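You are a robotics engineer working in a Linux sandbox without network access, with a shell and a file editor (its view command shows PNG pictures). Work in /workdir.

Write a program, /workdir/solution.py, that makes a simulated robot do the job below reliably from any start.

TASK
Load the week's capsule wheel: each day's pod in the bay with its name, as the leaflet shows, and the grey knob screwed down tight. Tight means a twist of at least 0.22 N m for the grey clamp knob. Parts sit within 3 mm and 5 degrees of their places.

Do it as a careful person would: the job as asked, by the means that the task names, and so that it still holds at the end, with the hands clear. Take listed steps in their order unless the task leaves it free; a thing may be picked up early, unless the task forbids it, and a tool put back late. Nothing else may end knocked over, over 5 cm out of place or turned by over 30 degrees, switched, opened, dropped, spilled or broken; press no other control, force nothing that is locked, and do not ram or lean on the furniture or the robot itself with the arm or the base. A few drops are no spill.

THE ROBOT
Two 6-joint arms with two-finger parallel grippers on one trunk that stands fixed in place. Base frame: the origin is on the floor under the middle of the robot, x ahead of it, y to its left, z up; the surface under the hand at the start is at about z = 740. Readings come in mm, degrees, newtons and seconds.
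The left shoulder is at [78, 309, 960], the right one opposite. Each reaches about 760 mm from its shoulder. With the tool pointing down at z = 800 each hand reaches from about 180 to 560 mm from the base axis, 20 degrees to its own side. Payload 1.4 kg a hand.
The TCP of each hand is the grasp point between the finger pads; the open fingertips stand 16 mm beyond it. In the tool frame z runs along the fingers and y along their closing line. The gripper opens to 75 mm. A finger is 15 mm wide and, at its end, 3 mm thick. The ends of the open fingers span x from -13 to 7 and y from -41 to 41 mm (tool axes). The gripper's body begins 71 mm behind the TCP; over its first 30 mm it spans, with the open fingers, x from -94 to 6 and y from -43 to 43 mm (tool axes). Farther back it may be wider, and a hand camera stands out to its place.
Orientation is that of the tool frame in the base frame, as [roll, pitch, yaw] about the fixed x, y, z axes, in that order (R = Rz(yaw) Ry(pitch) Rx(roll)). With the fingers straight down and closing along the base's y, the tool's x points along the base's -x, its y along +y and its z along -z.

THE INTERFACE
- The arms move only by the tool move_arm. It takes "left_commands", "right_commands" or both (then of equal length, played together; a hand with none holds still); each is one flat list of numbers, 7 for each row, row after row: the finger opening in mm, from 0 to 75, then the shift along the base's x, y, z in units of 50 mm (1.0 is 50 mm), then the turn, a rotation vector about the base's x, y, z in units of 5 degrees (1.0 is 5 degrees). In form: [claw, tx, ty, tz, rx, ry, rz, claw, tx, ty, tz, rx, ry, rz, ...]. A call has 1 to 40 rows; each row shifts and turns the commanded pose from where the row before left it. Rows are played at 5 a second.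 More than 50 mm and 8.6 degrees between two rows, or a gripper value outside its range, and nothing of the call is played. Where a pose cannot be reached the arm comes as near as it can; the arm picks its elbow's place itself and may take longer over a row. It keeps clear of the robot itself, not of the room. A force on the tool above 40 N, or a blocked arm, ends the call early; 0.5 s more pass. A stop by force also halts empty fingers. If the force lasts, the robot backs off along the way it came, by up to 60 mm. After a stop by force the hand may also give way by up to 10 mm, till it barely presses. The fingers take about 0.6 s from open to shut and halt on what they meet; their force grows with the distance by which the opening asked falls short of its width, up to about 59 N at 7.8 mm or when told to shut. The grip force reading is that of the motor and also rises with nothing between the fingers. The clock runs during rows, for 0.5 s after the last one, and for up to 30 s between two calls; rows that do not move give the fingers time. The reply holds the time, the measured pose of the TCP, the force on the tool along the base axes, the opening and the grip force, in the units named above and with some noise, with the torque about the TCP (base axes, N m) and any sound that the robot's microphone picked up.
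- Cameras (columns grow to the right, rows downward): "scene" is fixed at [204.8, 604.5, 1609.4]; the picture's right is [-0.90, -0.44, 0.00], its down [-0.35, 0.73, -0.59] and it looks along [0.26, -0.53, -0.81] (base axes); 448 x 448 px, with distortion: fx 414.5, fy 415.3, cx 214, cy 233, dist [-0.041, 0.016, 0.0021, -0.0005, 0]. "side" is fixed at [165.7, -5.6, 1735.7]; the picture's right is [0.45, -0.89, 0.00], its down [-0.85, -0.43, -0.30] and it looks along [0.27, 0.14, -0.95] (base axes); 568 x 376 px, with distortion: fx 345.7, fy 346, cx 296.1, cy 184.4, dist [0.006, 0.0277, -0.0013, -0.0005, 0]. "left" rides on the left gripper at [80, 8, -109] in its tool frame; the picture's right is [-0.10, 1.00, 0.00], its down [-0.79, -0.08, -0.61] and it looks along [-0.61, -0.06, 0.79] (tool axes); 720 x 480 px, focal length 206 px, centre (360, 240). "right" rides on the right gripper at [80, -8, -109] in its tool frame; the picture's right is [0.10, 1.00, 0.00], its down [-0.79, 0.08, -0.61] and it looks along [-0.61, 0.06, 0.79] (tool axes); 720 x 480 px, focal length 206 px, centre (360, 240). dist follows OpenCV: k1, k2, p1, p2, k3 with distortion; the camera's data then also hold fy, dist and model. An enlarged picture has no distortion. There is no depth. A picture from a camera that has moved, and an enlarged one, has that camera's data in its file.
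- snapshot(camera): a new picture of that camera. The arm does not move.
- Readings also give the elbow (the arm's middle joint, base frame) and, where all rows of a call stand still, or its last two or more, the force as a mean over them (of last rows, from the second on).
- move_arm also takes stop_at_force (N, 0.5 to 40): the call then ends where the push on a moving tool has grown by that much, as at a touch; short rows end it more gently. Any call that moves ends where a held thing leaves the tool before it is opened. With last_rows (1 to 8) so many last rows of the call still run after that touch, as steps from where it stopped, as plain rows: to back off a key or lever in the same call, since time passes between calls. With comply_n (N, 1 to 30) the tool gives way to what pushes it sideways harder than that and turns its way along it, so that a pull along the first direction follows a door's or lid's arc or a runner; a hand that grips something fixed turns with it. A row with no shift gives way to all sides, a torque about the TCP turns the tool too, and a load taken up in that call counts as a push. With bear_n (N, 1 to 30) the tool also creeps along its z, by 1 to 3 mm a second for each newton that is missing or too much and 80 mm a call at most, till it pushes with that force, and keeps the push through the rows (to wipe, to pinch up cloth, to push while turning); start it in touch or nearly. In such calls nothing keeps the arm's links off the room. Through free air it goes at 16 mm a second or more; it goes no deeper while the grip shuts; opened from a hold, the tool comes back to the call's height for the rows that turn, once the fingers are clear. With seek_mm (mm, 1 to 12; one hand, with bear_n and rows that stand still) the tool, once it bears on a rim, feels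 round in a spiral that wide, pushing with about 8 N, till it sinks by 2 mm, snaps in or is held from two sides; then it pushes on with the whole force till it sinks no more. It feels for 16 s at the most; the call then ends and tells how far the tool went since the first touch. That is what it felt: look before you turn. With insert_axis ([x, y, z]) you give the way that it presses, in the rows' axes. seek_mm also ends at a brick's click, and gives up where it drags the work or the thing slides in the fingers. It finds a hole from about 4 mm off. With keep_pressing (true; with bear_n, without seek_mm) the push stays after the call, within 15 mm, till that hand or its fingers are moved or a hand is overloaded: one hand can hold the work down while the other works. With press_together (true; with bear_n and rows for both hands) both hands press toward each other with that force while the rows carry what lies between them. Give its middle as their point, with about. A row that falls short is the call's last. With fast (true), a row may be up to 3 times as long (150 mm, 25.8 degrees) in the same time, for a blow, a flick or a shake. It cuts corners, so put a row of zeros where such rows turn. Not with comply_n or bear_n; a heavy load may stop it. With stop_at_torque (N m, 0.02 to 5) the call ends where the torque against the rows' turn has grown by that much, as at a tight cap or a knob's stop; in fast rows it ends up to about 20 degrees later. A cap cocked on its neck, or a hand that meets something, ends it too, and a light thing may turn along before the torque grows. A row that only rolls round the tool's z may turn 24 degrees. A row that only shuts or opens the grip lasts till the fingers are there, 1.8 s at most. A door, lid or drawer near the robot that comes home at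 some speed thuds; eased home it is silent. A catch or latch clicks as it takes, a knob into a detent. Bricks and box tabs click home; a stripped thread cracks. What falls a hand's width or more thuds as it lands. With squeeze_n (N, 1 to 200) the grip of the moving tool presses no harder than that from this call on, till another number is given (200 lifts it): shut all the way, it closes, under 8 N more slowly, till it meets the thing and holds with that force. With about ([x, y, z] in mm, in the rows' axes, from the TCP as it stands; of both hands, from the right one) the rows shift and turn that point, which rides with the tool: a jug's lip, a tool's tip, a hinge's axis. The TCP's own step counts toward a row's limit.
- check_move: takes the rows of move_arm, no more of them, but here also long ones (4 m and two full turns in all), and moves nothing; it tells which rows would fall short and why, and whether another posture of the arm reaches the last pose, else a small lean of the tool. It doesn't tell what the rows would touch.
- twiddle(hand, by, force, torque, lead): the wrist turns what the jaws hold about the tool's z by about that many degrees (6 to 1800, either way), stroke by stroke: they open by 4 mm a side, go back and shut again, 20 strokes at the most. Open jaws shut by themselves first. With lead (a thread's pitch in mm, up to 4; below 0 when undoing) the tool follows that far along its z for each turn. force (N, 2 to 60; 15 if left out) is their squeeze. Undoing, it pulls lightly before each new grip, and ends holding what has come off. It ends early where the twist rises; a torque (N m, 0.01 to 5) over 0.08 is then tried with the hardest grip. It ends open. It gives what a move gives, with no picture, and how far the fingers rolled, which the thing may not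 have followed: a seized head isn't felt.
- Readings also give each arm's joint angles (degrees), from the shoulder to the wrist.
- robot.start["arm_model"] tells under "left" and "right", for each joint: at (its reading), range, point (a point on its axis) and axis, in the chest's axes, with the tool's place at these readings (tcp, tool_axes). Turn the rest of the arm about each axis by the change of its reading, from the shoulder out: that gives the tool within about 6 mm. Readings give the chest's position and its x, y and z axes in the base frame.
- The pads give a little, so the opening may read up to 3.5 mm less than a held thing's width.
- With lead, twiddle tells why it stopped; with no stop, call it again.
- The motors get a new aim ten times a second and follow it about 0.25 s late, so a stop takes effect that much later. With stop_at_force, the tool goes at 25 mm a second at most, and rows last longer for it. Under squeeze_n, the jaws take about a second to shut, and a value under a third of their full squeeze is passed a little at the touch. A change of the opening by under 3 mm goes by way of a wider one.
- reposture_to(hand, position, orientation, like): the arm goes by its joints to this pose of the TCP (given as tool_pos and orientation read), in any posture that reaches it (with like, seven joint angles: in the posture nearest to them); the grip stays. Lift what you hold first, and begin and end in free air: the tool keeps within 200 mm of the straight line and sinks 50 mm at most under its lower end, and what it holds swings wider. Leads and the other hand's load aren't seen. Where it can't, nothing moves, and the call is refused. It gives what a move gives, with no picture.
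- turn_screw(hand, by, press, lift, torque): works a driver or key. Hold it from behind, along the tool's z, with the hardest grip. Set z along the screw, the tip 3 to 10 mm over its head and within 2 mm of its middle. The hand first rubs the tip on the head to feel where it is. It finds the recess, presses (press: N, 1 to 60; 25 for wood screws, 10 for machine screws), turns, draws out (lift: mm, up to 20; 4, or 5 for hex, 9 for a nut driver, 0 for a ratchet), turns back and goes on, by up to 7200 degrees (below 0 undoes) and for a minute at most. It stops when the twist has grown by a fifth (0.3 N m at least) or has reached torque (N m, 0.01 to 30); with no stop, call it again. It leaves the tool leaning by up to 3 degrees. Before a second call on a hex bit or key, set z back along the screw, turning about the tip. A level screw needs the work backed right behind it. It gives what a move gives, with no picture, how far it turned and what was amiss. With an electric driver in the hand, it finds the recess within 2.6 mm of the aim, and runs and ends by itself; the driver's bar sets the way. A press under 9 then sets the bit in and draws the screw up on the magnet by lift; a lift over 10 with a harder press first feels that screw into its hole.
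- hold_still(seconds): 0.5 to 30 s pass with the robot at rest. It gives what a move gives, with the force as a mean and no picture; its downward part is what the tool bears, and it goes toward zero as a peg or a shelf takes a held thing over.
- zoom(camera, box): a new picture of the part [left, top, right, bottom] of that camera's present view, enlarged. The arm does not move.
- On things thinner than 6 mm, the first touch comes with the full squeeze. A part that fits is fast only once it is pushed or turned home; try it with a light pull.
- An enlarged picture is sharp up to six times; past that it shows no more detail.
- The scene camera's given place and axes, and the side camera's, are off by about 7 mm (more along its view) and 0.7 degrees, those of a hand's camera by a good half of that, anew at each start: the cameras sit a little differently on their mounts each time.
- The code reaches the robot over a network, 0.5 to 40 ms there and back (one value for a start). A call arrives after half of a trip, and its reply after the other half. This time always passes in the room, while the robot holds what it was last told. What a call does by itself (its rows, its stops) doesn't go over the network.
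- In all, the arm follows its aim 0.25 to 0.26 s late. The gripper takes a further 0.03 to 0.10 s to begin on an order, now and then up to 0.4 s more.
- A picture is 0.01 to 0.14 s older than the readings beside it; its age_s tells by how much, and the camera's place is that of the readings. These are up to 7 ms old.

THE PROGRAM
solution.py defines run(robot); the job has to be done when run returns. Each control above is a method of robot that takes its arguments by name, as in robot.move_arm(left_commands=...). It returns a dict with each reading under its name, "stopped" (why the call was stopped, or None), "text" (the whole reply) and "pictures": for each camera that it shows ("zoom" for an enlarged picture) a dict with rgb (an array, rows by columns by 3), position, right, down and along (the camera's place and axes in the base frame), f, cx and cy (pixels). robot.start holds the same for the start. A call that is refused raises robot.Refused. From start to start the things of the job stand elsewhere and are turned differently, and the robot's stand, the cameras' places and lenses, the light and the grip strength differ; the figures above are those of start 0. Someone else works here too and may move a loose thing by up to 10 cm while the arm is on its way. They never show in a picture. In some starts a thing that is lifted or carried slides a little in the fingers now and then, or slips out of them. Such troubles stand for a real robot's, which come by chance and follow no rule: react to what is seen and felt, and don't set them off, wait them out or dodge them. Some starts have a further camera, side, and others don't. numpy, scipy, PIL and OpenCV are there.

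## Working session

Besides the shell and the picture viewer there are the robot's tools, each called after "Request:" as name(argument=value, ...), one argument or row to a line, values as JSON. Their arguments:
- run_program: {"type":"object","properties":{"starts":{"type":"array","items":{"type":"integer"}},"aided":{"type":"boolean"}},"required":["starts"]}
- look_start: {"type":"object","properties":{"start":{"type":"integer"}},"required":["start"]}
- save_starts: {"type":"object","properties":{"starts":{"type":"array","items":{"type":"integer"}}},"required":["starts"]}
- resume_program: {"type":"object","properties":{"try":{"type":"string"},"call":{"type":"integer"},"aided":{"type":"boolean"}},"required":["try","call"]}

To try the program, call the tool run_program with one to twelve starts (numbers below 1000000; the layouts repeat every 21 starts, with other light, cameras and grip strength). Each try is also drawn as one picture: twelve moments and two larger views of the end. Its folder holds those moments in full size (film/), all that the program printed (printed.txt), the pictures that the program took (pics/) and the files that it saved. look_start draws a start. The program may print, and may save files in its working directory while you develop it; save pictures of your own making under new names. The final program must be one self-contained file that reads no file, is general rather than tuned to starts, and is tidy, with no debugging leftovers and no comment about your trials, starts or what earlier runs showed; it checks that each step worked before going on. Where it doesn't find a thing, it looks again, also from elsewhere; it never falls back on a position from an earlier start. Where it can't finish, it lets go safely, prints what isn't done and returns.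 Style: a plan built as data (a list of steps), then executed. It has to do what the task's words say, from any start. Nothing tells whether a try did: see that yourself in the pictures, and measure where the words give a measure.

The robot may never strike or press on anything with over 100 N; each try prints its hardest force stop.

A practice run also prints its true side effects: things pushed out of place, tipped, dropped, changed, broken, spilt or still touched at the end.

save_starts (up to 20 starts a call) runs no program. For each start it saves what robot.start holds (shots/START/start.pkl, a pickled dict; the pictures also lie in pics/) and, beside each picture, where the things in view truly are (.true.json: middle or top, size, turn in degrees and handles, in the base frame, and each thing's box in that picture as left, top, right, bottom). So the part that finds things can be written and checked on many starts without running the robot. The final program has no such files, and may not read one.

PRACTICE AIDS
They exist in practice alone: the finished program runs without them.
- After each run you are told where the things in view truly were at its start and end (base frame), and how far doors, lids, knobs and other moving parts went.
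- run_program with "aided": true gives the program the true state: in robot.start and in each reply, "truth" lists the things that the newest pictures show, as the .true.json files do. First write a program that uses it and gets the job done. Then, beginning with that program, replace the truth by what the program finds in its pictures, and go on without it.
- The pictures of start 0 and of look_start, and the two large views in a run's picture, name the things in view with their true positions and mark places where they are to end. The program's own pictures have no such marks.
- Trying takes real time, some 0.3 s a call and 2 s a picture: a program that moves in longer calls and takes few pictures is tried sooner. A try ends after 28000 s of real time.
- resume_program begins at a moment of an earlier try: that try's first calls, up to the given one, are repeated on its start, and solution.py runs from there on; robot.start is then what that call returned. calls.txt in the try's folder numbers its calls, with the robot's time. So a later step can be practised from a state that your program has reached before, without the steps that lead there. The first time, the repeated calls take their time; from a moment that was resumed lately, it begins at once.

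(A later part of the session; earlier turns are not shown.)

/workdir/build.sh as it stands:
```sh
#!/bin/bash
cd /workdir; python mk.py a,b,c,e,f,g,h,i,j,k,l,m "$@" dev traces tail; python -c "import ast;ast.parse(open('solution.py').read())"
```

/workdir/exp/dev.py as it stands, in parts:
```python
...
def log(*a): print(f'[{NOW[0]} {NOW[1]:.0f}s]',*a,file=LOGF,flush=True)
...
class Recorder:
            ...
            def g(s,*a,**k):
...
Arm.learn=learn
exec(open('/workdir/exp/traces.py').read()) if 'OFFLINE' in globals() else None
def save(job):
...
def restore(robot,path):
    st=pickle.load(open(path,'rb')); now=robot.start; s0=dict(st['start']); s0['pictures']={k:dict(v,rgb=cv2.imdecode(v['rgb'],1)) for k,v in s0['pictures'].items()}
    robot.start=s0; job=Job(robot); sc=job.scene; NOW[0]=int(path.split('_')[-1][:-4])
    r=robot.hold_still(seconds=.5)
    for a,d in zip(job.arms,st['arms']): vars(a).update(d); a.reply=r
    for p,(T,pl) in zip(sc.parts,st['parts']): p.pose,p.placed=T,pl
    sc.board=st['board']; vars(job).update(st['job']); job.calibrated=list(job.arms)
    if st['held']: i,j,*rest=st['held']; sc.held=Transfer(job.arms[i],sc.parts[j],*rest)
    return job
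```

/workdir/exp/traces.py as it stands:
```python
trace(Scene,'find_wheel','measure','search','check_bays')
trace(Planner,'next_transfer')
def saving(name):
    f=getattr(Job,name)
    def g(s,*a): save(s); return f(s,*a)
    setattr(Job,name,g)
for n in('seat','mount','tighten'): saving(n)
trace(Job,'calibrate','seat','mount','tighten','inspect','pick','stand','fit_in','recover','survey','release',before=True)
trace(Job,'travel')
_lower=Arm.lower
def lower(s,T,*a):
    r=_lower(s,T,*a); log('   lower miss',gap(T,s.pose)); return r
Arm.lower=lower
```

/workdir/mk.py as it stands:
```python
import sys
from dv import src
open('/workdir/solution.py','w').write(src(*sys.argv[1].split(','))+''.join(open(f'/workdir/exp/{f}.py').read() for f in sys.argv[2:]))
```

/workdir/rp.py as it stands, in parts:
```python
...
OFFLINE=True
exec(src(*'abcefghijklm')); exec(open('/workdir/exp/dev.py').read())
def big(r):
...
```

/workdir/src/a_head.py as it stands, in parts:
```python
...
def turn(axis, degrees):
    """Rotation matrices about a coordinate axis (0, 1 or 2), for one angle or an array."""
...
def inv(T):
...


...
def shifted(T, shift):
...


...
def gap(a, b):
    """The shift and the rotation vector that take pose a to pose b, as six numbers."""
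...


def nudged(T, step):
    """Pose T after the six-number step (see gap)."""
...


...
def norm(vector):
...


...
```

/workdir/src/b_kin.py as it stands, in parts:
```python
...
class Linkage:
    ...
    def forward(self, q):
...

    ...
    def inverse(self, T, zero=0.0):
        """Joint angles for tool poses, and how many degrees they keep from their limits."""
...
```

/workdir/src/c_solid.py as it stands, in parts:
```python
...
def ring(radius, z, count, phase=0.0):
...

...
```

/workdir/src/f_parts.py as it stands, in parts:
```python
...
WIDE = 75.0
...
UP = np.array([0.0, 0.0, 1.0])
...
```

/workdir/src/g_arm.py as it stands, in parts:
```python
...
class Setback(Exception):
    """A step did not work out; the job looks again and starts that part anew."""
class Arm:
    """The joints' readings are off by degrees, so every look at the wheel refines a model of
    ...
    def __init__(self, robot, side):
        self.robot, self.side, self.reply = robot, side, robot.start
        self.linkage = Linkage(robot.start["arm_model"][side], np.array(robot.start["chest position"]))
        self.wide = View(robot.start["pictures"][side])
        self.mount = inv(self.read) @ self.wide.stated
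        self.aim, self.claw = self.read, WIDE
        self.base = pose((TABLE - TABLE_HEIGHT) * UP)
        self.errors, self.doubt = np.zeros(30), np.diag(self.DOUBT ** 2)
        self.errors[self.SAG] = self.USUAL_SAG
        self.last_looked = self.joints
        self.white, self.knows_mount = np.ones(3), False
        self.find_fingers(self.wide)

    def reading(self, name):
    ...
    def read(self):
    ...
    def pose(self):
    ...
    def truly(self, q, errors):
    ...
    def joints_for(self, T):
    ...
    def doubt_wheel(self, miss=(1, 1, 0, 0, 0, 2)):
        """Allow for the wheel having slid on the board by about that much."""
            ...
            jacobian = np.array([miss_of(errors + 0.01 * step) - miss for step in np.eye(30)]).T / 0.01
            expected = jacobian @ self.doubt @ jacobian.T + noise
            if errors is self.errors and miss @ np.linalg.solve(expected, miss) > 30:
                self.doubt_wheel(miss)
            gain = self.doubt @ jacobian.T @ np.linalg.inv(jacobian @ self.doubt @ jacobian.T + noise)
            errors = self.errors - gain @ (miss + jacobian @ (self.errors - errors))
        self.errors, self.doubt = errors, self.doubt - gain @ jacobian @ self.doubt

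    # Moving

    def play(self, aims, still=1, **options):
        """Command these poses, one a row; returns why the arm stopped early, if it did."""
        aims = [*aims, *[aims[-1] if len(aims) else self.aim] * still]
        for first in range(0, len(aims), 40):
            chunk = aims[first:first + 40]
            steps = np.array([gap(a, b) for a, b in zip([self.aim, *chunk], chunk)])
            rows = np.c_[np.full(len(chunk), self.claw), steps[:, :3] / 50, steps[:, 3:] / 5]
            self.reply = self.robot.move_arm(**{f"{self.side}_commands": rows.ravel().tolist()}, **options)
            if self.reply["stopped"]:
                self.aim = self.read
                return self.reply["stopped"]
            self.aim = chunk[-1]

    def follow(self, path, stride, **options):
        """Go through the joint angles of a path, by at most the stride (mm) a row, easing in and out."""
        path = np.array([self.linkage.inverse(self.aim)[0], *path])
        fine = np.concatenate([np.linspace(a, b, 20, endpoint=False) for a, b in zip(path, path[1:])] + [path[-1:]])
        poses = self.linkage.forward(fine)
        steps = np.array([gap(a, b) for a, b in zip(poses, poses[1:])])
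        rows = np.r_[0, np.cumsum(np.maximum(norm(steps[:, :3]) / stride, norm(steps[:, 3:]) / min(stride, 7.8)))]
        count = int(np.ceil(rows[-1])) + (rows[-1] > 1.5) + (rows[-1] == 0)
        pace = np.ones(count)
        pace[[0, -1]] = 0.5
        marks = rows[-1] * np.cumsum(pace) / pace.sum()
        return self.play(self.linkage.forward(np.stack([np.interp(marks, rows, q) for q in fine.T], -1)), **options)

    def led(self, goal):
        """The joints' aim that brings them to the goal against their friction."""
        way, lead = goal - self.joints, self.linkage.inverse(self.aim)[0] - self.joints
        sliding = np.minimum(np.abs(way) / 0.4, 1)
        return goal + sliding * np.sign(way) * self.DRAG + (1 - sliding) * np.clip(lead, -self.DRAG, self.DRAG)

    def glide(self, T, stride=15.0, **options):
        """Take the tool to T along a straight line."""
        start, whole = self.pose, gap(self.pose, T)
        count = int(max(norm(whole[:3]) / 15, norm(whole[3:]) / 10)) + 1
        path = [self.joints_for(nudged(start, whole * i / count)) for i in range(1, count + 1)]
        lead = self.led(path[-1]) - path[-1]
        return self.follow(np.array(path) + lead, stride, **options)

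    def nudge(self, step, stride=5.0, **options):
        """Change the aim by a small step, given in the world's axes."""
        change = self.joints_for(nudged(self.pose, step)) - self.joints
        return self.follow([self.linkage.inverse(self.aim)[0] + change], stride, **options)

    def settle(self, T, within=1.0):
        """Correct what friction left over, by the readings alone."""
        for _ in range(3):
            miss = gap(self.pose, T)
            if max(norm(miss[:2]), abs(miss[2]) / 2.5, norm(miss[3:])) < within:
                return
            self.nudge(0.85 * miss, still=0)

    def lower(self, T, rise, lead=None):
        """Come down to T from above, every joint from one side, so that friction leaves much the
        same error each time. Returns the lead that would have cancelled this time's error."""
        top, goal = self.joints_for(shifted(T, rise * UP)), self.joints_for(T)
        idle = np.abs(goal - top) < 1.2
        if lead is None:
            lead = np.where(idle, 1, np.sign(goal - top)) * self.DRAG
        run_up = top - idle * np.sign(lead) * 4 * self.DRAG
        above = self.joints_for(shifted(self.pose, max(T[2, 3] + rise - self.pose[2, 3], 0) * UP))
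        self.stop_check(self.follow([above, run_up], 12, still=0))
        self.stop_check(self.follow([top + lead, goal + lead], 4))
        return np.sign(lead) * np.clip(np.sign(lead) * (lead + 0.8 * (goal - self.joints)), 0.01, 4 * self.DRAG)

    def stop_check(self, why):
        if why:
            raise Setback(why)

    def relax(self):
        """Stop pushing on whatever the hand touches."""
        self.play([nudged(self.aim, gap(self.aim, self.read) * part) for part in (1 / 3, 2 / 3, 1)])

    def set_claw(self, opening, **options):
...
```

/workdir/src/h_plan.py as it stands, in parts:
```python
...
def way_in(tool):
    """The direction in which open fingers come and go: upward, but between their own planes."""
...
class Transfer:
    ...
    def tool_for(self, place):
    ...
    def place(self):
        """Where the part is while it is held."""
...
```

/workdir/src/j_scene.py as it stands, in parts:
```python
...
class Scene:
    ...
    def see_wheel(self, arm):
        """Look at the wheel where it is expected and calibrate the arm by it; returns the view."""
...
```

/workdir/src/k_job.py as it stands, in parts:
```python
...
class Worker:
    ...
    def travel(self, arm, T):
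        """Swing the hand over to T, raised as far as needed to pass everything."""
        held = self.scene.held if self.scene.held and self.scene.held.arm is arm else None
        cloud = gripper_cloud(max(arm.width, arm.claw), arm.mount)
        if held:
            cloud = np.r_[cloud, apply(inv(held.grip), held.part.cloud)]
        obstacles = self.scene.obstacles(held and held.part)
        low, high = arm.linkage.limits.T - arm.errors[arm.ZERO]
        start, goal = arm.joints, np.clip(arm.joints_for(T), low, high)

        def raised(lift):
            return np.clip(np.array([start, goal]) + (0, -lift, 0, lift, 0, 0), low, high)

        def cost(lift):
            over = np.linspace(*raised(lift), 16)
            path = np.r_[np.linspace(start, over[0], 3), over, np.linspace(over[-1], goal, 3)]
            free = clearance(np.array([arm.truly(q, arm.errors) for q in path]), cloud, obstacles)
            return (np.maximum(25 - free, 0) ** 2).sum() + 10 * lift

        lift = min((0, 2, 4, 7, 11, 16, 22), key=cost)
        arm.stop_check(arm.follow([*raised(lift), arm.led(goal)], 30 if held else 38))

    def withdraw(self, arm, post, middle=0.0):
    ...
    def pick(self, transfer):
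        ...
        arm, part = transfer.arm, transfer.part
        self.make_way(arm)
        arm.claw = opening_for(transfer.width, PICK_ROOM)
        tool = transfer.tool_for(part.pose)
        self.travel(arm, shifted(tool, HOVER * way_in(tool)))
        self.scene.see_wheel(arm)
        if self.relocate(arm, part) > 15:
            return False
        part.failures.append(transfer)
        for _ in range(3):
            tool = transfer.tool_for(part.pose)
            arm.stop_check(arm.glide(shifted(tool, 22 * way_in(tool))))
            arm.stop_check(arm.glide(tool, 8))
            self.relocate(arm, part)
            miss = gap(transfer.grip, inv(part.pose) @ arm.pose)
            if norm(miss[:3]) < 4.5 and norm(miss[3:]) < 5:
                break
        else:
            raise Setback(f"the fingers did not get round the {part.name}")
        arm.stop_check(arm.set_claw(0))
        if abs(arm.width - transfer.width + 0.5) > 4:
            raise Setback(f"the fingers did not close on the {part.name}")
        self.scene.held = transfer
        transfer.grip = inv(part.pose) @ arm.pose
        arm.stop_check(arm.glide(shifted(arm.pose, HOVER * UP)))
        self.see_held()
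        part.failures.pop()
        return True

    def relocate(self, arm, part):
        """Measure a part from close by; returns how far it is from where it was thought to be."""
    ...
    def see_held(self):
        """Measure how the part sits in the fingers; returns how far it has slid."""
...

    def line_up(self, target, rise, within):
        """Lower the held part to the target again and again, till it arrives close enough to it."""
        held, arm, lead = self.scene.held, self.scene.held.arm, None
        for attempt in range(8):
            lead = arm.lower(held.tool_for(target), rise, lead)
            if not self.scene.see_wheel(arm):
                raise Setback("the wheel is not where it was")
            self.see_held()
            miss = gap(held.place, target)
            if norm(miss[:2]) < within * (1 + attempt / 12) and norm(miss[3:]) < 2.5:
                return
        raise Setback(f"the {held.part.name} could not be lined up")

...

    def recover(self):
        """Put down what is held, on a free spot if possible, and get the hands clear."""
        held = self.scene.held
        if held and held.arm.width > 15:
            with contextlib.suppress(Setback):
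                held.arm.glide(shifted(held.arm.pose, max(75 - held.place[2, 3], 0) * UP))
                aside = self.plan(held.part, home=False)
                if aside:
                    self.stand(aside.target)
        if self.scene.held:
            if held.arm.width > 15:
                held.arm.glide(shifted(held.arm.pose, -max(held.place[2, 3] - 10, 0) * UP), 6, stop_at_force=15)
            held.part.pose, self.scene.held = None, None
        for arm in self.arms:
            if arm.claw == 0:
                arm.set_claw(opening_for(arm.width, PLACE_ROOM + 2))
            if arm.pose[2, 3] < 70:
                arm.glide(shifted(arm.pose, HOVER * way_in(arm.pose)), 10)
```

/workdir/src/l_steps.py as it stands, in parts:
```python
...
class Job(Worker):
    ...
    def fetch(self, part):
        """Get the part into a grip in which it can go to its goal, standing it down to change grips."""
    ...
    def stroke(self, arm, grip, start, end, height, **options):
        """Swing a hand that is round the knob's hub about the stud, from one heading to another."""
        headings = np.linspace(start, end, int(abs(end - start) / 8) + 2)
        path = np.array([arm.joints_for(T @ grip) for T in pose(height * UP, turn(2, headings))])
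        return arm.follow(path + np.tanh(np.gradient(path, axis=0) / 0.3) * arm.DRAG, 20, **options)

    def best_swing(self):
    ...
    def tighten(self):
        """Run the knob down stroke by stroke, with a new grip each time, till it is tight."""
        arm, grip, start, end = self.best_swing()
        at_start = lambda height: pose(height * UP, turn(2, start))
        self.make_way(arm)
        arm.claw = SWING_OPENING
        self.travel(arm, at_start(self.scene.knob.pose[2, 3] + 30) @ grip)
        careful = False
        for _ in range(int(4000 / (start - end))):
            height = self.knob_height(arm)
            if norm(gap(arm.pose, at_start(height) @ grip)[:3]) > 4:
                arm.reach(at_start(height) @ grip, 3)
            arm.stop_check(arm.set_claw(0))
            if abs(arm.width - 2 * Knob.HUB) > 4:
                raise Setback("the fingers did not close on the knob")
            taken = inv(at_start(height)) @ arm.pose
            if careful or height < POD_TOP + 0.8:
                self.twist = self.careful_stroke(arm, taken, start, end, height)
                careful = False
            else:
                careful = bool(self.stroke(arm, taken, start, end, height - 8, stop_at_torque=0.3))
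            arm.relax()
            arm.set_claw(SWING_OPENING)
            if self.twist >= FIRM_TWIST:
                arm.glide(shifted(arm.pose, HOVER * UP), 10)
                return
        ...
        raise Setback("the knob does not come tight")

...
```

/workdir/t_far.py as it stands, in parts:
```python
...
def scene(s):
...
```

```bash
cd /workdir; python - <<'EOF'
p='src/g_arm.py'; s=open(p).read()
old=s[s.index('    # Moving\n'):s.index('    def stop_check(self')]
new='''    # Moving

    def play(self, aims, still=1, **options):
        """Command these poses, one a row; returns why the arm stopped early, if it did."""
        aims = [*aims, *[aims[-1] if len(aims) else self.aim] * still]
        for first in range(0, len(aims), 40):
            chunk = aims[first:first + 40]
            steps = np.array([gap(a, b) for a, b in zip([self.aim, *chunk], chunk)])
            rows = np.c_[np.full(len(chunk), self.claw), steps[:, :3] / 50, steps[:, 3:] / 5]
            self.reply = self.robot.move_arm(**{f"{self.side}_commands": rows.ravel().tolist()}, **options)
            if self.reply["stopped"]:
                self.aim, self.lead = self.read, np.zeros(6)
                return self.reply["stopped"]
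            self.aim = chunk[-1]

    @property
    def course(self):
        """Where the joints would stand with nothing in the way."""
        return self.linkage.inverse(self.aim)[0] - self.lead

    def follow(self, path, stride, **options):
        """Go through the joint angles of a path, by at most the stride (mm) a row, easing in and out.
        The aim leads each joint by what its friction takes."""
        path = np.array([self.course, *path])
        fine = np.concatenate([np.linspace(a, b, 20, endpoint=False) for a, b in zip(path, path[1:])] + [path[-1:]])
        poses = self.linkage.forward(fine)
        steps = np.array([gap(a, b) for a, b in zip(poses, poses[1:])])
        rows = np.r_[0, np.cumsum(np.maximum(norm(steps[:, :3]) / stride, norm(steps[:, 3:]) / min(stride, 7.0)))]
        count = int(np.ceil(rows[-1])) + (rows[-1] > 1.5) + (rows[-1] == 0)
        pace = np.ones(count)
        pace[[0, -1]] = 0.5
        marks = rows[-1] * np.r_[0, np.cumsum(pace)] / pace.sum()
        courses, aims = np.stack([np.interp(marks, rows, q) for q in fine.T], -1), []
        for before, q in zip(courses, courses[1:]):
            self.lead = np.clip(self.lead + 1.5 * (q - before), -self.DRAG, self.DRAG)
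            aims.append(self.linkage.forward(q + self.lead))
        return self.play(aims, **options)

    def trim(self):
        """The rows are relative, so the robot's aim drifts from ours; call this at rest in free air."""
        self.aim = nudged(self.aim, 0.25 * gap(self.linkage.forward(self.course), self.read))

    def glide(self, T, stride=15.0, **options):
        """Take the tool to T along a straight line."""
        start = self.truly(self.course, self.errors)
        whole = gap(start, T)
        count = int(max(norm(whole[:3]) / 15, norm(whole[3:]) / 10)) + 1
        return self.follow([self.joints_for(nudged(start, whole * i / count)) for i in range(1, count + 1)], stride, **options)

    def shift(self, step, stride=10.0, **options):
        """Move the aim by a shift in the world's axes."""
        return self.glide(shifted(self.truly(self.course, self.errors), step), stride, **options)

    def approach(self, T, offset):
        """Come to T from T shifted by the offset, every joint from one side, so that friction
        leaves much the same error each time."""
        start, goal = self.joints_for(shifted(T, offset)), self.joints_for(T)
        run_up = start - 4 * self.DRAG * (np.abs(goal - start) < 1.2)
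        rise = max(T[2, 3] + offset[2] - self.pose[2, 3], 0) / offset[2]
        self.stop_check(self.follow([self.joints_for(shifted(self.pose, rise * offset)), run_up], 12, still=0))
        self.stop_check(self.follow([start, goal], 5))

'''
s=s.replace(old,new)
s=s.replace('''        self.aim, self.claw = self.read, WIDE
''','''        self.aim, self.lead, self.claw = self.read, np.zeros(6), WIDE
''')
s=s.replace('''        self.play([nudged(self.aim, gap(self.aim, self.read) * part) for part in (1 / 3, 2 / 3, 1)])
''','''        self.follow([self.joints], 12)
''')
open(p,'w').write(s)

p='src/k_job.py'; s=open(p).read()
s=s.replace('''        arm.stop_check(arm.follow([*raised(lift), arm.led(goal)], 30 if held else 38))
''','''        arm.stop_check(arm.follow([*raised(lift), goal], 30 if held else 38, still=2))
        arm.trim()
''')
old=s[s.index('        part.failures.append(transfer)\n'):s.index('        arm.stop_check(arm.set_claw(0))\n')]
new='''        part.failures.append(transfer)
        correction = np.zeros(6)
        for attempt in range(4):
            tool = transfer.tool_for(part.pose)
            arm.approach(nudged(tool, correction), 25 * way_in(tool))
            correction += 0.7 * np.clip(gap(arm.pose, tool), -4, 4)
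            self.relocate(arm, part)
            miss = gap(transfer.grip, inv(part.pose) @ arm.pose)
            if norm(miss[:3]) < 3.5 + 0.7 * attempt and norm(miss[3:]) < 5:
                break
        else:
            raise Setback(f"the fingers did not get round the {part.name}")
'''
s=s.replace(old,new)
old=s[s.index('    def line_up(self'):s.index('    def recover(self')]
new='''    def need_wheel(self, arm):
        if not self.scene.see_wheel(arm):
            raise Setback("the wheel is not where it was")

    def line_up(self, target, rise, within):
        """Lower the held part to the target again and again, till it arrives close enough to it."""
        held, arm, correction = self.scene.held, self.scene.held.arm, np.zeros(6)
        for attempt in range(8):
            tool = held.tool_for(target)
            arm.approach(nudged(tool, correction), rise * UP)
            correction += 0.7 * gap(arm.pose, tool)
            self.need_wheel(arm)
            miss = gap(held.place, target)
            if norm(miss[:2]) < within * (1 + attempt / 12) and norm(miss[3:]) < 2.5:
                return
        raise Setback(f"the {held.part.name} could not be lined up")

    def fit_in(self, target, gap_above, rise, within, sunk):
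        """Carry the held part over its place and sink it in, to within `sunk` above the target."""
        held, arm = self.scene.held, self.scene.held.arm
        self.travel(arm, shifted(held.tool_for(target), (gap_above + rise) * UP))
        for _ in range(3):
            self.need_wheel(arm)
            self.see_held()
            self.line_up(shifted(target, gap_above * UP), rise, within)
            arm.stop_check(arm.shift((target[2, 3] - held.place[2, 3] - 6) * UP, 4))
            self.scene.see_wheel(arm)
            if held.place[2, 3] - target[2, 3] < sunk:
                return
            arm.stop_check(arm.glide(shifted(held.tool_for(target), (gap_above + rise) * UP)))
        raise Setback(f"the {held.part.name} does not go in")

'''
s=s.replace(old,new)
open(p,'w').write(s)

p='src/l_steps.py'; s=open(p).read()
s=s.replace('''        path = np.array([arm.joints_for(T @ grip) for T in pose(height * UP, turn(2, headings))])
        return arm.follow(path + np.tanh(np.gradient(path, axis=0) / 0.3) * arm.DRAG, 20, **options)
''','''        return arm.follow([arm.joints_for(T @ grip) for T in pose(height * UP, turn(2, headings))], 20, **options)
''')
s=s.replace("arm.reach(at_start(height) @ grip, 3)","arm.approach(at_start(height) @ grip, 20 * UP)")
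open(p,'w').write(s)

p='exp/traces.py'; s=open(p).read()
s=s[:s.index('_lower=Arm.lower')]+'''_approach=Arm.approach
def approach(s,T,*a):
    r=_approach(s,T,*a); log('   approach miss',gap(T,s.pose)); return r
Arm.approach=approach
_trim=Arm.trim
def trim(s): log('   trim',gap(s.linkage.forward(s.course), s.read)); _trim(s)
Arm.trim=trim
'''
s=s.replace("for n in('seat','mount','tighten')","for n in('seat','mount','tighten','fit_in')").replace("def g(s,*a): save(s); return f(s,*a)","def g(s,*a,**k): save(s); return f(s,*a,**k)")
open(p,'w').write(s)
p='exp/dev.py'; s=open(p).read()
s=s.replace("vars(a).update(d); a.reply=r","vars(a).update(d); a.reply=r")
open(p,'w').write(s)
EOF
cat > exp/e14.py <<'EOF'

def run(robot):
    job=restore(robot,'/workdir/runs/016_start3/state_202.pkl')
    pod=job.scene.pods[2]; goal=job.fetch(pod); held=job.scene.held; arm=held.arm
    job.travel(arm, shifted(held.tool_for(goal), 38 * UP)); job.need_wheel(arm); job.see_held(); save(job)
    for off in ((0,0),(3,0),(0,3),(-3,0),(0,-3)):
        t=goal@pose((*off,0))
        job.line_up(shifted(t,12*UP),26,1.5)
        rel=lambda:gap(np.eye(4),inv(goal)@held.place)
        log('>> lined',off,rel())
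        why=arm.play([],still=3,bear_n=8,seek_mm=5,insert_axis=[0,0,-1])
        log('>> seek',why,rel(),[l for l in arm.reply['text'].split('\n')[20:]])
        arm.aim=arm.read; arm.lead=np.zeros(6)
        arm.doubt_wheel(); job.need_wheel(arm); log('>> seen',rel())
        arm.glide(shifted(arm.pose,38*UP)); job.need_wheel(arm); job.see_held()
EOF
./build.sh e14
```

```text
(no output)
```

Request:
resume_program(
  try="016_start3",
  call=202,
)

```text
start 3: the program crashed; ended at 353 s after 88 calls; force stops 0; side effects: ww wednesday is still touched; picture: runs/022_start3/film.png
truly, at the start (base frame, mm): red monday pod middle [482.0, 210.0, 766.0], turned -158.0 degrees; orange tuesday pod middle [645.0, 387.0, 763.0], turned -117.0 degrees; yellow wednesday pod middle [410.0, -167.0, 754.0], turned -92.0 degrees; green thursday pod middle [396.0, 294.0, 754.0], turned 110.0 degrees; blue friday pod middle [481.0, -134.0, 766.0], turned -43.0 degrees; purple saturday pod middle [509.0, 358.0, 766.0], turned -106.0 degrees; pink sunday pod middle [706.0, -133.0, 766.0], turned -79.0 degrees; grey clamp knob middle [607.0, 284.0, 763.0], turned -176.0 degrees; green t-shirt middle [371.0, 800.0, 770.0], its own corners (two of the hem, then the upper outer ends) [[271.0, 816.0, 746.0], [415.0, 882.0, 753.0], [413.0, 854.0, 745.0], [291.0, 758.0, 745.0]], the middle of its top edge [406.0, 781.0, 754.0], 22% lying open; pod wheel middle [550.0, 60.0, 780.0], turned -90.0 degrees
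truly, at the end (base frame, mm): red monday pod middle [497.0, 58.0, 780.0], turned -89.0 degrees; orange tuesday pod middle [517.0, 100.0, 780.0], turned -141.0 degrees; yellow wednesday pod middle [560.0, 112.0, 788.0], turned 166.0 degrees; green thursday pod middle [396.0, 294.0, 754.0], turned 110.0 degrees; blue friday pod middle [481.0, -134.0, 766.0], turned -43.0 degrees; purple saturday pod middle [509.0, 358.0, 766.0], turned -106.0 degrees; pink sunday pod middle [706.0, -133.0, 766.0], turned -79.0 degrees; grey clamp knob middle [607.0, 284.0, 763.0], turned -176.0 degrees; pod wheel middle [549.0, 60.0, 780.0], turned -89.0 degrees; dark work board middle [600.0, 60.0, 749.0], turned -90.0 degrees; leaflet middle [872.0, 60.0, 873.0], turned -90.0 degrees; divider middle [565.0, -550.0, 774.0], turned 0.0 degrees; slotted block middle [565.0, -550.0, 750.0], turned 0.0 degrees; cloth tray middle [325.0, -775.0, 762.0], turned -90.0 degrees
Traceback (most recent call last):
  File "solution.py", line 1718, in run
    try: _run(Recorder(robot))
         ~~~~^^^^^^^^^^^^^^^^^
  File "solution.py", line 1621, in run
    job.line_up(shifted(t,12*UP),26,1.5)
    ~~~~~~~~~~~^^^^^^^^^^^^^^^^^^^^^^^^^
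  File "solution.py", line 1373, in line_up
    raise Setback(f"the {held.part.name} could not be lined up")
<run_path>.Setback: the Wednesday pod could not be lined up
```

```bash
cd /workdir; grep -vE "measure (left|right) ... \[" runs/022_start3/log.txt | cut -c1-330 | head -120
```

```text
[203 239s] > survey Wed
[204 243s]    trim [-1.3  0.9 -3.1 -0.1  0.   0.1]
[204 243s]    travel left [-224.2  177.   288. ] h-177.8 t153.0 -> None 
[205 246s]    trim [ 1.5  1.5 -1.2  0.1 -0.1  0.2]
[205 246s]    travel right [-238.9 -198.1  288. ] h179.5 t153.0 -> None 
[206 246s]    learn left fit0.92/430 [ 0.   1.3 -0.7  0.1  0.   0.1]
[207 246s]    learn right fit0.96/445 [-0.4  0.1 -0.1 -0.  -0.   0.1]
[215 246s]    search [left,right] [Wed,Thu,Fri,Sat,Sun,cla] -> [] 
[215 246s]    next_transfer True -> <right Wed w57 slant0 room20 [-165.  -90.    2.] h90.0 t0.0> 
[215 246s] > pick <right Wed w57 slant0 room20 [-165.  -90.    2.] h90.0 t0.0>
[216 250s]    trim [ 1.  -1.5 -1.1  0.3 -0.3 -0.3]
[216 250s]    travel left [-261.9  376.3  268. ] h-177.8 t160.0 -> None 
[217 253s]    trim [-0.5  0.7  1.2 -0.1 -0.3 -0. ]
[217 253s]    travel right [-149.9 -222.7   58.2] h-155.6 t179.4 -> None 
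[218 253s]    measure right Wed -> [-140.9 -226.7    2.9] h178.5 t0.5 [-0.4 -0.1  0.6 -0.5  0.  -0.2] fit0.97/116
[220 256s]    approach miss [-0.6  0.3  0.2 -0.3  0.1 -0.2]
[221 256s]    measure right Wed -> [-141.3 -226.3    2.3] h178.5 t0.8 [-0.3  0.4 -0.6 -0.2 -0.2  0. ] fit0.98/117
[224 259s]    measure right Wed -> [-139.9 -226.4   41.3] h178.8 t1.0 [ 0.7 -1.4 -0.  -0.  -0.2  0.1] fit0.99/104
[224 259s]    next_transfer True -> <right Wed w57 slant1 room19 [-165.  -90.    2.] h90.0 t0.0> 
[224 259s] > stand [-165.  -90.    2.] h90.0 t0.0
[225 264s]    trim [ 0.2 -0.2 -0.3  0.2  0.1  0.2]
[225 264s]    travel right [-160.6  -79.    47.8] h115.3 t179.3 -> None 
[226 264s]    learn right fit0.91/358 [-0.7  3.6  1.2  0.3 -0.   0.2]
[227 264s]    measure right Wed -> [-164.3  -92.8   30.9] h90.4 t0.7 [ 0.2  0.  -0.3  0.5 -0.7  0.4] fit0.98/102
[228 266s] > release 9.00
[230 269s] > survey Wed
[231 272s]    trim [-1.   0.7  0.3  0.  -0.  -0. ]
[231 272s]    travel right [-238.9 -198.1  288. ] h179.5 t153.0 -> None 
[232 275s]    trim [-1.7 -1.6 -1.7 -0.2 -0.1  0.2]
[232 275s]    travel left [-224.2  177.   288. ] h-177.8 t153.0 -> None 
[233 275s]    learn left fit0.91/406 [-0.8 -1.  -0.3  0.  -0.  -0.2]
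[234 275s]    learn right fit0.96/454 [ 0.4 -1.2 -0.4 -0.1 -0.1  0.1]
[242 275s]    search [left,right] [Wed,Thu,Fri,Sat,Sun,cla] -> [] 
[242 275s]    next_transfer True -> <left Wed w40 slant20 room32 FINAL> 
[242 275s] > pick <left Wed w40 slant20 room32 FINAL>
[243 280s]    trim [-0.9  0.7  1.6 -0.   0.  -0.1]
[243 280s]    travel right [-271.4 -497.2  268. ] h179.5 t160.0 -> None 
[244 283s]    trim [ 0.5 -1.2 -0.7 -0.1 -0.  -0.1]
[244 283s]    travel left [-174.   -90.6   57.3] h179.7 t159.5 -> None 
[245 283s]    learn left fit0.94/200 [ 0.2 -1.8  0.1 -0.3 -0.2  0.2]
[246 283s]    measure left Wed -> [-166.7  -90.     2. ] h89.7 t0.7 [-0.4  0.6 -0.1  0.1 -0.2 -0.1] fit0.99/112
[248 287s]    approach miss [-1.2  0.8  0.2  0.3  0.1 -0.1]
[249 287s]    measure left Wed -> [-164.8  -89.     1.9] h90.0 t0.6 [ 1.9  1.  -0.1 -0.5  0.1  0.3] fit1.00/113
[252 290s]    measure left Wed -> [-165.7  -87.8   38.4] h89.8 t0.0 [ 0.2 -0.  -0.2  0.1  0.2 -0.1] fit1.00/69
[252 290s]    next_transfer True -> <left Wed w40 slant20 room34 FINAL> 
[253 293s]    trim [-1.1  0.6 -0.8  0.  -0.1 -0.1]
[253 293s]    travel left [ 0.9 53.  81.6] h166.7 t159.8 -> None 
[254 293s]    learn left fit0.94/277 [ 0.4  1.3 -0.6 -0.1  0.   0.1]
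[255 293s]    measure left Wed -> [10.  50.2 66.1] h77.4 t0.7 [-0.2  0.1  0.4  0.4  0.7  0.5] fit0.99/68
[255 293s] saved
[257 297s]    approach miss [-1.8 -0.1 -1.1  0.3  0.2 -0.2]
[258 297s]    learn left fit0.94/238 [ 0.2 -0.6 -0.5 -0.1 -0.  -0. ]
[260 300s]    approach miss [-1.6  0.1 -1.6  0.2  0.3 -0.1]
[261 300s]    learn left fit0.94/241 [ 0.3  0.7  0.4 -0.1 -0.1  0. ]
[261 300s] >> lined (0, 0) [-0.7  0.5 10.8  0.2  0.1  0. ]
[262 319s] >> seek None [-4.4  0.3 -1.  -3.3 -0.8  0.7] ['the left tool went since the first touch: [-0.4, -0.5, 0.0]', 'chest position: [-0.3, -0.1, 959.9]', 'chest axes: [[1.0, 0.0, 0.0003], [0.0, 1.0, 0.0], [-0.0003, 0.0, 1.0]]']
[263 319s]    learn left fit0.90/236 [-2.  -3.8 -1.2 -0.3  0.2 -0.6]
[263 319s] >> seen [-0.3 -0.4  0.1 -3.4 -0.9  1.2]
[265 321s]    learn left fit0.92/223 [-0.2  0.2  1.2 -0.2 -0.1  0.3]
[266 321s]    measure left Wed -> [ 8.8 51.  31.4] h78.9 t3.1 [-2.3  0.7  0.5  0.6  0.3  0.6] fit0.97/36
[268 324s]    approach miss [ -3.5  -2.5 -12.1   0.5   0.6   0.2]
[269 324s]    learn left fit0.92/227 [-0.6 -0.3 -1.1 -0.1  0.1  0.5]
[271 328s]    approach miss [ -8.1  -6.7 -11.3  -0.4   1.4  -0.5]
[272 328s]    learn left fit0.92/240 [-0.   0.8 -0.4 -0.  -0.1  0.4]
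[274 332s]    approach miss [-10.4  -9.  -13.6  -0.6   1.4  -0.6]
[275 332s]    learn left fit0.91/227 [ 0.6  1.3 -0.5 -0.  -0.1  0.4]
[277 336s]    approach miss [-14.7  -8.  -15.4  -0.8   2.8  -1. ]
[278 336s]    learn left fit0.94/236 [ 0.2  0.4  0.4 -0.  -0.2  0.3]
[280 340s]    approach miss [-15.2  -9.2 -24.6  -1.1   2.8  -0.9]
[281 340s]    learn left fit0.91/223 [ 0.7  0.8  0.4  0.  -0.2  0.2]
[283 344s]    approach miss [-11.8  -8.8 -24.2  -0.5   2.1  -0.8]
[284 344s]    learn left fit0.93/232 [-0.4 -0.1 -0.1  0.  -0.   0.1]
[286 349s]    approach miss [-15.6  -8.7 -26.3  -0.7   3.   -0.9]
[287 349s]    learn left fit0.93/232 [ 0.1  0.   0.  -0.  -0.1  0.2]
[289 353s]    approach miss [-17.4  -8.5 -28.7  -0.2   3.3  -1. ]
[290 353s]    learn left fit0.94/230 [ 0.   0.4 -0.4 -0.  -0.   0.2]
[290 353s] Traceback (most recent call last):
  File "solution.py", line 1718, in run
    try: _run(Recorder(robot))
         ~~~~^^^^^^^^^^^^^^^^^
  File "solution.py", line 1621, in run
    job.line_up(shifted(t,12*UP),26,1.5)
    ~~~~~~~~~~~^^^^^^^^^^^^^^^^^^^^^^^^^
  File "solution.py", line 1373, in line_up
    raise Setback(f"the {held.part.name} could not be lined up")
<run_path>.Setback: the Wednesday pod could not be lined up

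[290 353s] cpu 7
```

```bash
cd /workdir; cat > exp/e15.py <<'EOF'

def run(robot):
    job=restore(robot,'/workdir/runs/022_start3/state_255.pkl')
    held=job.scene.held; arm=held.arm; goal=held.part.goal
    rel=lambda:gap(np.eye(4),inv(goal)@held.place)
    for off in ((0,0),(2,0),(0,2),(-2,0),(0,-2),(3.5,0),(0,3.5),(-3.5,0),(0,-3.5)):
        t=goal@pose((*off,0))
        job.line_up(shifted(t,12*UP),26,1.0)
        log('>> lined',off,rel())
        arm.shift((goal[2,3]-held.place[2,3]-5)*UP,4); job.need_wheel(arm)
        log('>> sunk',rel(),arm.reading('contact_force'))
        for radius in (3,5.5):
            if rel()[2]<2.5: break
            mid=arm.truly(arm.course,arm.errors); mid=pose(mid[:3,3],held.tool_for(goal)[:3,:3]); mid[:2,3]=t[:2,3]+held.tool_for(goal)[:2,3]-goal[:2,3]
            arm.follow([arm.joints_for(shifted(mid,s)) for s in [*ring(radius,0,8),(radius,0,0),(0,0,0)]],2)
            arm.doubt_wheel(); job.need_wheel(arm); log('>> wiggled',radius,rel(),arm.reading('contact_force'))
        arm.glide(shifted(arm.pose,(66-held.place[2,3])*UP)); job.need_wheel(arm); job.see_held()
EOF
./build.sh e15
```

```text
(no output)
```

Request:
resume_program(
  try="022_start3",
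  call=255,
)

```text
start 3: the program ran to its end; ended at 435 s after 123 calls; force stops 0; side effects: ww wednesday is still touched; picture: runs/023_start3/film.png
truly, at the start (base frame, mm): red monday pod middle [482.0, 210.0, 766.0], turned -158.0 degrees; orange tuesday pod middle [645.0, 387.0, 763.0], turned -117.0 degrees; yellow wednesday pod middle [410.0, -167.0, 754.0], turned -92.0 degrees; green thursday pod middle [396.0, 294.0, 754.0], turned 110.0 degrees; blue friday pod middle [481.0, -134.0, 766.0], turned -43.0 degrees; purple saturday pod middle [509.0, 358.0, 766.0], turned -106.0 degrees; pink sunday pod middle [706.0, -133.0, 766.0], turned -79.0 degrees; grey clamp knob middle [607.0, 284.0, 763.0], turned -176.0 degrees; green t-shirt middle [371.0, 800.0, 770.0], its own corners (two of the hem, then the upper outer ends) [[271.0, 816.0, 746.0], [415.0, 882.0, 753.0], [413.0, 854.0, 745.0], [291.0, 758.0, 745.0]], the middle of its top edge [406.0, 781.0, 754.0], 22% lying open; pod wheel middle [550.0, 60.0, 780.0], turned -90.0 degrees
truly, at the end (base frame, mm): red monday pod middle [497.0, 59.0, 780.0], turned -90.0 degrees; orange tuesday pod middle [517.0, 101.0, 780.0], turned -141.0 degrees; yellow wednesday pod middle [574.0, 106.0, 815.0], turned 167.0 degrees; green thursday pod middle [396.0, 294.0, 754.0], turned 110.0 degrees; blue friday pod middle [481.0, -134.0, 766.0], turned -43.0 degrees; purple saturday pod middle [509.0, 358.0, 766.0], turned -106.0 degrees; pink sunday pod middle [706.0, -133.0, 766.0], turned -79.0 degrees; grey clamp knob middle [607.0, 284.0, 763.0], turned -176.0 degrees; pod wheel middle [550.0, 60.0, 780.0], turned -90.0 degrees; dark work board middle [600.0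, 60.0, 749.0], turned -90.0 degrees; leaflet middle [872.0, 60.0, 873.0], turned -90.0 degrees; divider middle [565.0, -550.0, 774.0], turned 0.0 degrees; slotted block middle [565.0, -550.0, 750.0], turned 0.0 degrees; cloth tray middle [325.0, -775.0, 762.0], turned -90.0 degrees
```

```bash
cd /workdir; grep -E ">>|measure|SETB|STOP|approach" runs/023_start3/log.txt | cut -c1-150 | head -120
```

```text
[258 298s]    approach miss [-1.7  0.5 -1.   0.1  0.3 -0.2]
[261 302s]    approach miss [-1.7 -0.  -1.6  0.4  0.5 -0.2]
[262 302s] >> lined (0, 0) [-0.7  0.6 11.   0.3 -0.2 -0.1]
[264 303s] >> sunk [-0.4 -0.1 -0.   0.  -0.2 -0.1] [ 1.8 -0.3  3.8]
[267 305s]    measure left Wed -> [11.4 50.5 66. ] h77.2 t0.2 [-0.  0.  0.  0.  0.  0.] fit1.00/69
[269 308s]    approach miss [-2.6  0.1 -1.3  0.3  0.2  0.1]
[272 312s]    approach miss [-2.5 -0.6 -1.7  0.2  0.2 -0.1]
[273 312s] >> lined (2, 0) [ 1.5  0.6 11.1  0.1 -0.  -0.2]
[275 314s] >> sunk [ 0.5 -0.   0.  -0.   0.2 -0.1] [-1.  -0.8  2.3]
[278 316s]    measure left Wed -> [10.4 51.2 63.4] h77.1 t0.5 [-0. -0.  0. -0.  0. -0.] fit0.99/68
[280 319s]    approach miss [-2.1  0.6 -0.7  0.1  0.3 -0.1]
[283 323s]    approach miss [-1.2 -0.4 -0.6  0.3  0.3  0.2]
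[286 327s]    approach miss [-2.1 -1.5 -0.1  0.1  0.3 -0.3]
[287 327s] >> lined (0, 2) [ 0.1  2.3 12.6 -0.   0.1 -0.3]
[289 329s] >> sunk [ 0.   0.2  0.4 -0.6  0.2 -0.3] [-0.2 -0.1  3.1]
[292 330s]    measure left Wed -> [ 9.8 50.8 63.5] h76.7 t0.2 [-0.   0.   0.   0.1 -0.   0.1] fit1.00/69
[294 334s]    approach miss [-1.7 -0.5 -0.6  0.3  0.2 -0.1]
[297 337s]    approach miss [-0.9 -0.6 -0.4  0.2  0.3 -0. ]
[298 337s] >> lined (-2, 0) [-2.3 -0.4 12.   0.1  0.   0. ]
[300 339s] >> sunk [-0.2 -0.1 -0.2  0.2 -0.1  0.2] [ 0.9 -0.8  2.3]
[303 341s]    measure left Wed -> [11.4 50.4 65.5] h77.2 t0.5 [ 0.  -0.1 -0.  -0.   0.  -0.1] fit0.99/68
[305 345s]    approach miss [-1.5 -1.3 -1.7  0.   0.3  0.1]
[308 348s]    approach miss [-1.6 -0.8  0.7 -0.1  0.2  0.1]
[309 348s] >> lined (0, -2) [-0.1 -1.6 14.3 -0.1  0.1  0. ]
[311 350s] >> sunk [ 0.6 -0.6 -0.3  0.3  0.   0.1] [ 2.9 -1.2  4.3]
[314 352s]    measure left Wed -> [11.4 51.  64.5] h77.1 t0.9 [ 0.  -0.  -0.1 -0.  -0.  -0.1] fit1.00/69
[316 355s]    approach miss [-1.5 -0.6 -0.1  0.1  0.2  0. ]
[319 359s]    approach miss [-0.3 -0.3 -0.4  0.3  0.4 -0.1]
[320 359s] >> lined (3.5, 0) [ 3.7 -0.8 12.   0.3 -0.2 -0.2]
[322 361s] >> sunk [ 3.7 -1.3  8.5  0.2 -0.2 -0.2] [ 2.1 -0.8  6.7]
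[324 364s] >> wiggled 3 [ 3.3 -5.2  9.2 -1.  -0.2 -0. ] [ 2.1 -1.4  3.6]
[326 370s] >> wiggled 5.5 [ 2.9 -8.4  9.6 -1.9 -0.3  0. ] [ 5.1 -1.5  4.1]
[329 372s]    measure left Wed -> [20.1 51.4 63.8] h77.1 t1.4 [-0.   0.  -0.   0.1  0.1 -0. ] fit1.00/69
[331 376s]    approach miss [-0.4 -0.4  0.5  0.1  0.4 -0.1]
[334 379s]    approach miss [-0.6 -0.7  0.   0.2  0.6 -0.1]
[335 379s] >> lined (0, 3.5) [-0.5  3.9 11.7  0.3 -0.1 -0.1]
[337 381s] >> sunk [-0.6  3.2  8.9 -0.1 -0.  -0.1] [ 0.1 -0.7  6.2]
[339 385s] >> wiggled 3 [ 0.1  0.   0.3 -0.5  0.   0.1] [-6.1  2.   0.3]
[342 387s]    measure left Wed -> [10.6 51.1 64.2] h77.5 t0.2 [-0.1  0.1  0.1  0.1 -0.   0.2] fit0.99/68
[344 390s]    approach miss [-0.7 -1.   0.7 -0.   0.1 -0.3]
[347 394s]    approach miss [-1.9 -0.9 -1.   0.1  0.4 -0. ]
[350 398s]    approach miss [-1.3 -0.2 -0.   0.1  0.3 -0.1]
[351 398s] >> lined (-3.5, 0) [-2.6  0.1 12.5  0.1 -0.1 -0. ]
[353 400s] >> sunk [-3.6 -6.3  9.  -1.6  0.1 -0.1] [-0.3 -0.2  3.3]
[355 403s] >> wiggled 3 [-4.4 -8.5  9.2 -1.8  0.2 -0.1] [ 3.3 -1.6  3.3]
[357 409s] >> wiggled 5.5 [-5.7 -9.6  9.2 -2.2  0.3 -0. ] [ 3.  -0.6  2.4]
[360 411s]    measure left Wed -> [20.4 42.1 67.3] h77.4 t1.8 [-0.3  0.2  0.2  0.4  0.   0.2] fit1.00/69
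[362 414s]    approach miss [-1.1 -1.2  0.5  0.1  0.3  0.2]
[365 418s]    approach miss [-0.9 -1.3  0.2 -0.2  0.3 -0. ]
[368 421s]    approach miss [-1.  -0.5  0.4  0.   0.4 -0.2]
[369 421s] >> lined (0, -3.5) [ 0.5 -3.1 12.   0.2 -0.1 -0.2]
[371 423s] >> sunk [ -0.5 -10.9   8.5  -1.6   0.2  -0.1] [ 1.  -0.4  5.1]
[373 427s] >> wiggled 3 [ -1.  -12.4   8.6  -2.    0.3   0.1] [ 2.6 -1.6  3.1]
[375 433s] >> wiggled 5.5 [ -1.4 -13.7   8.7  -2.3   0.3  -0. ] [ 3.3 -0.7  2.3]
[378 434s]    measure left Wed -> [23.5 45.7 62.3] h76.8 t1.8 [ 0.4 -0.3 -0.3 -0.4 -0.  -0.4] fit1.00/69
```

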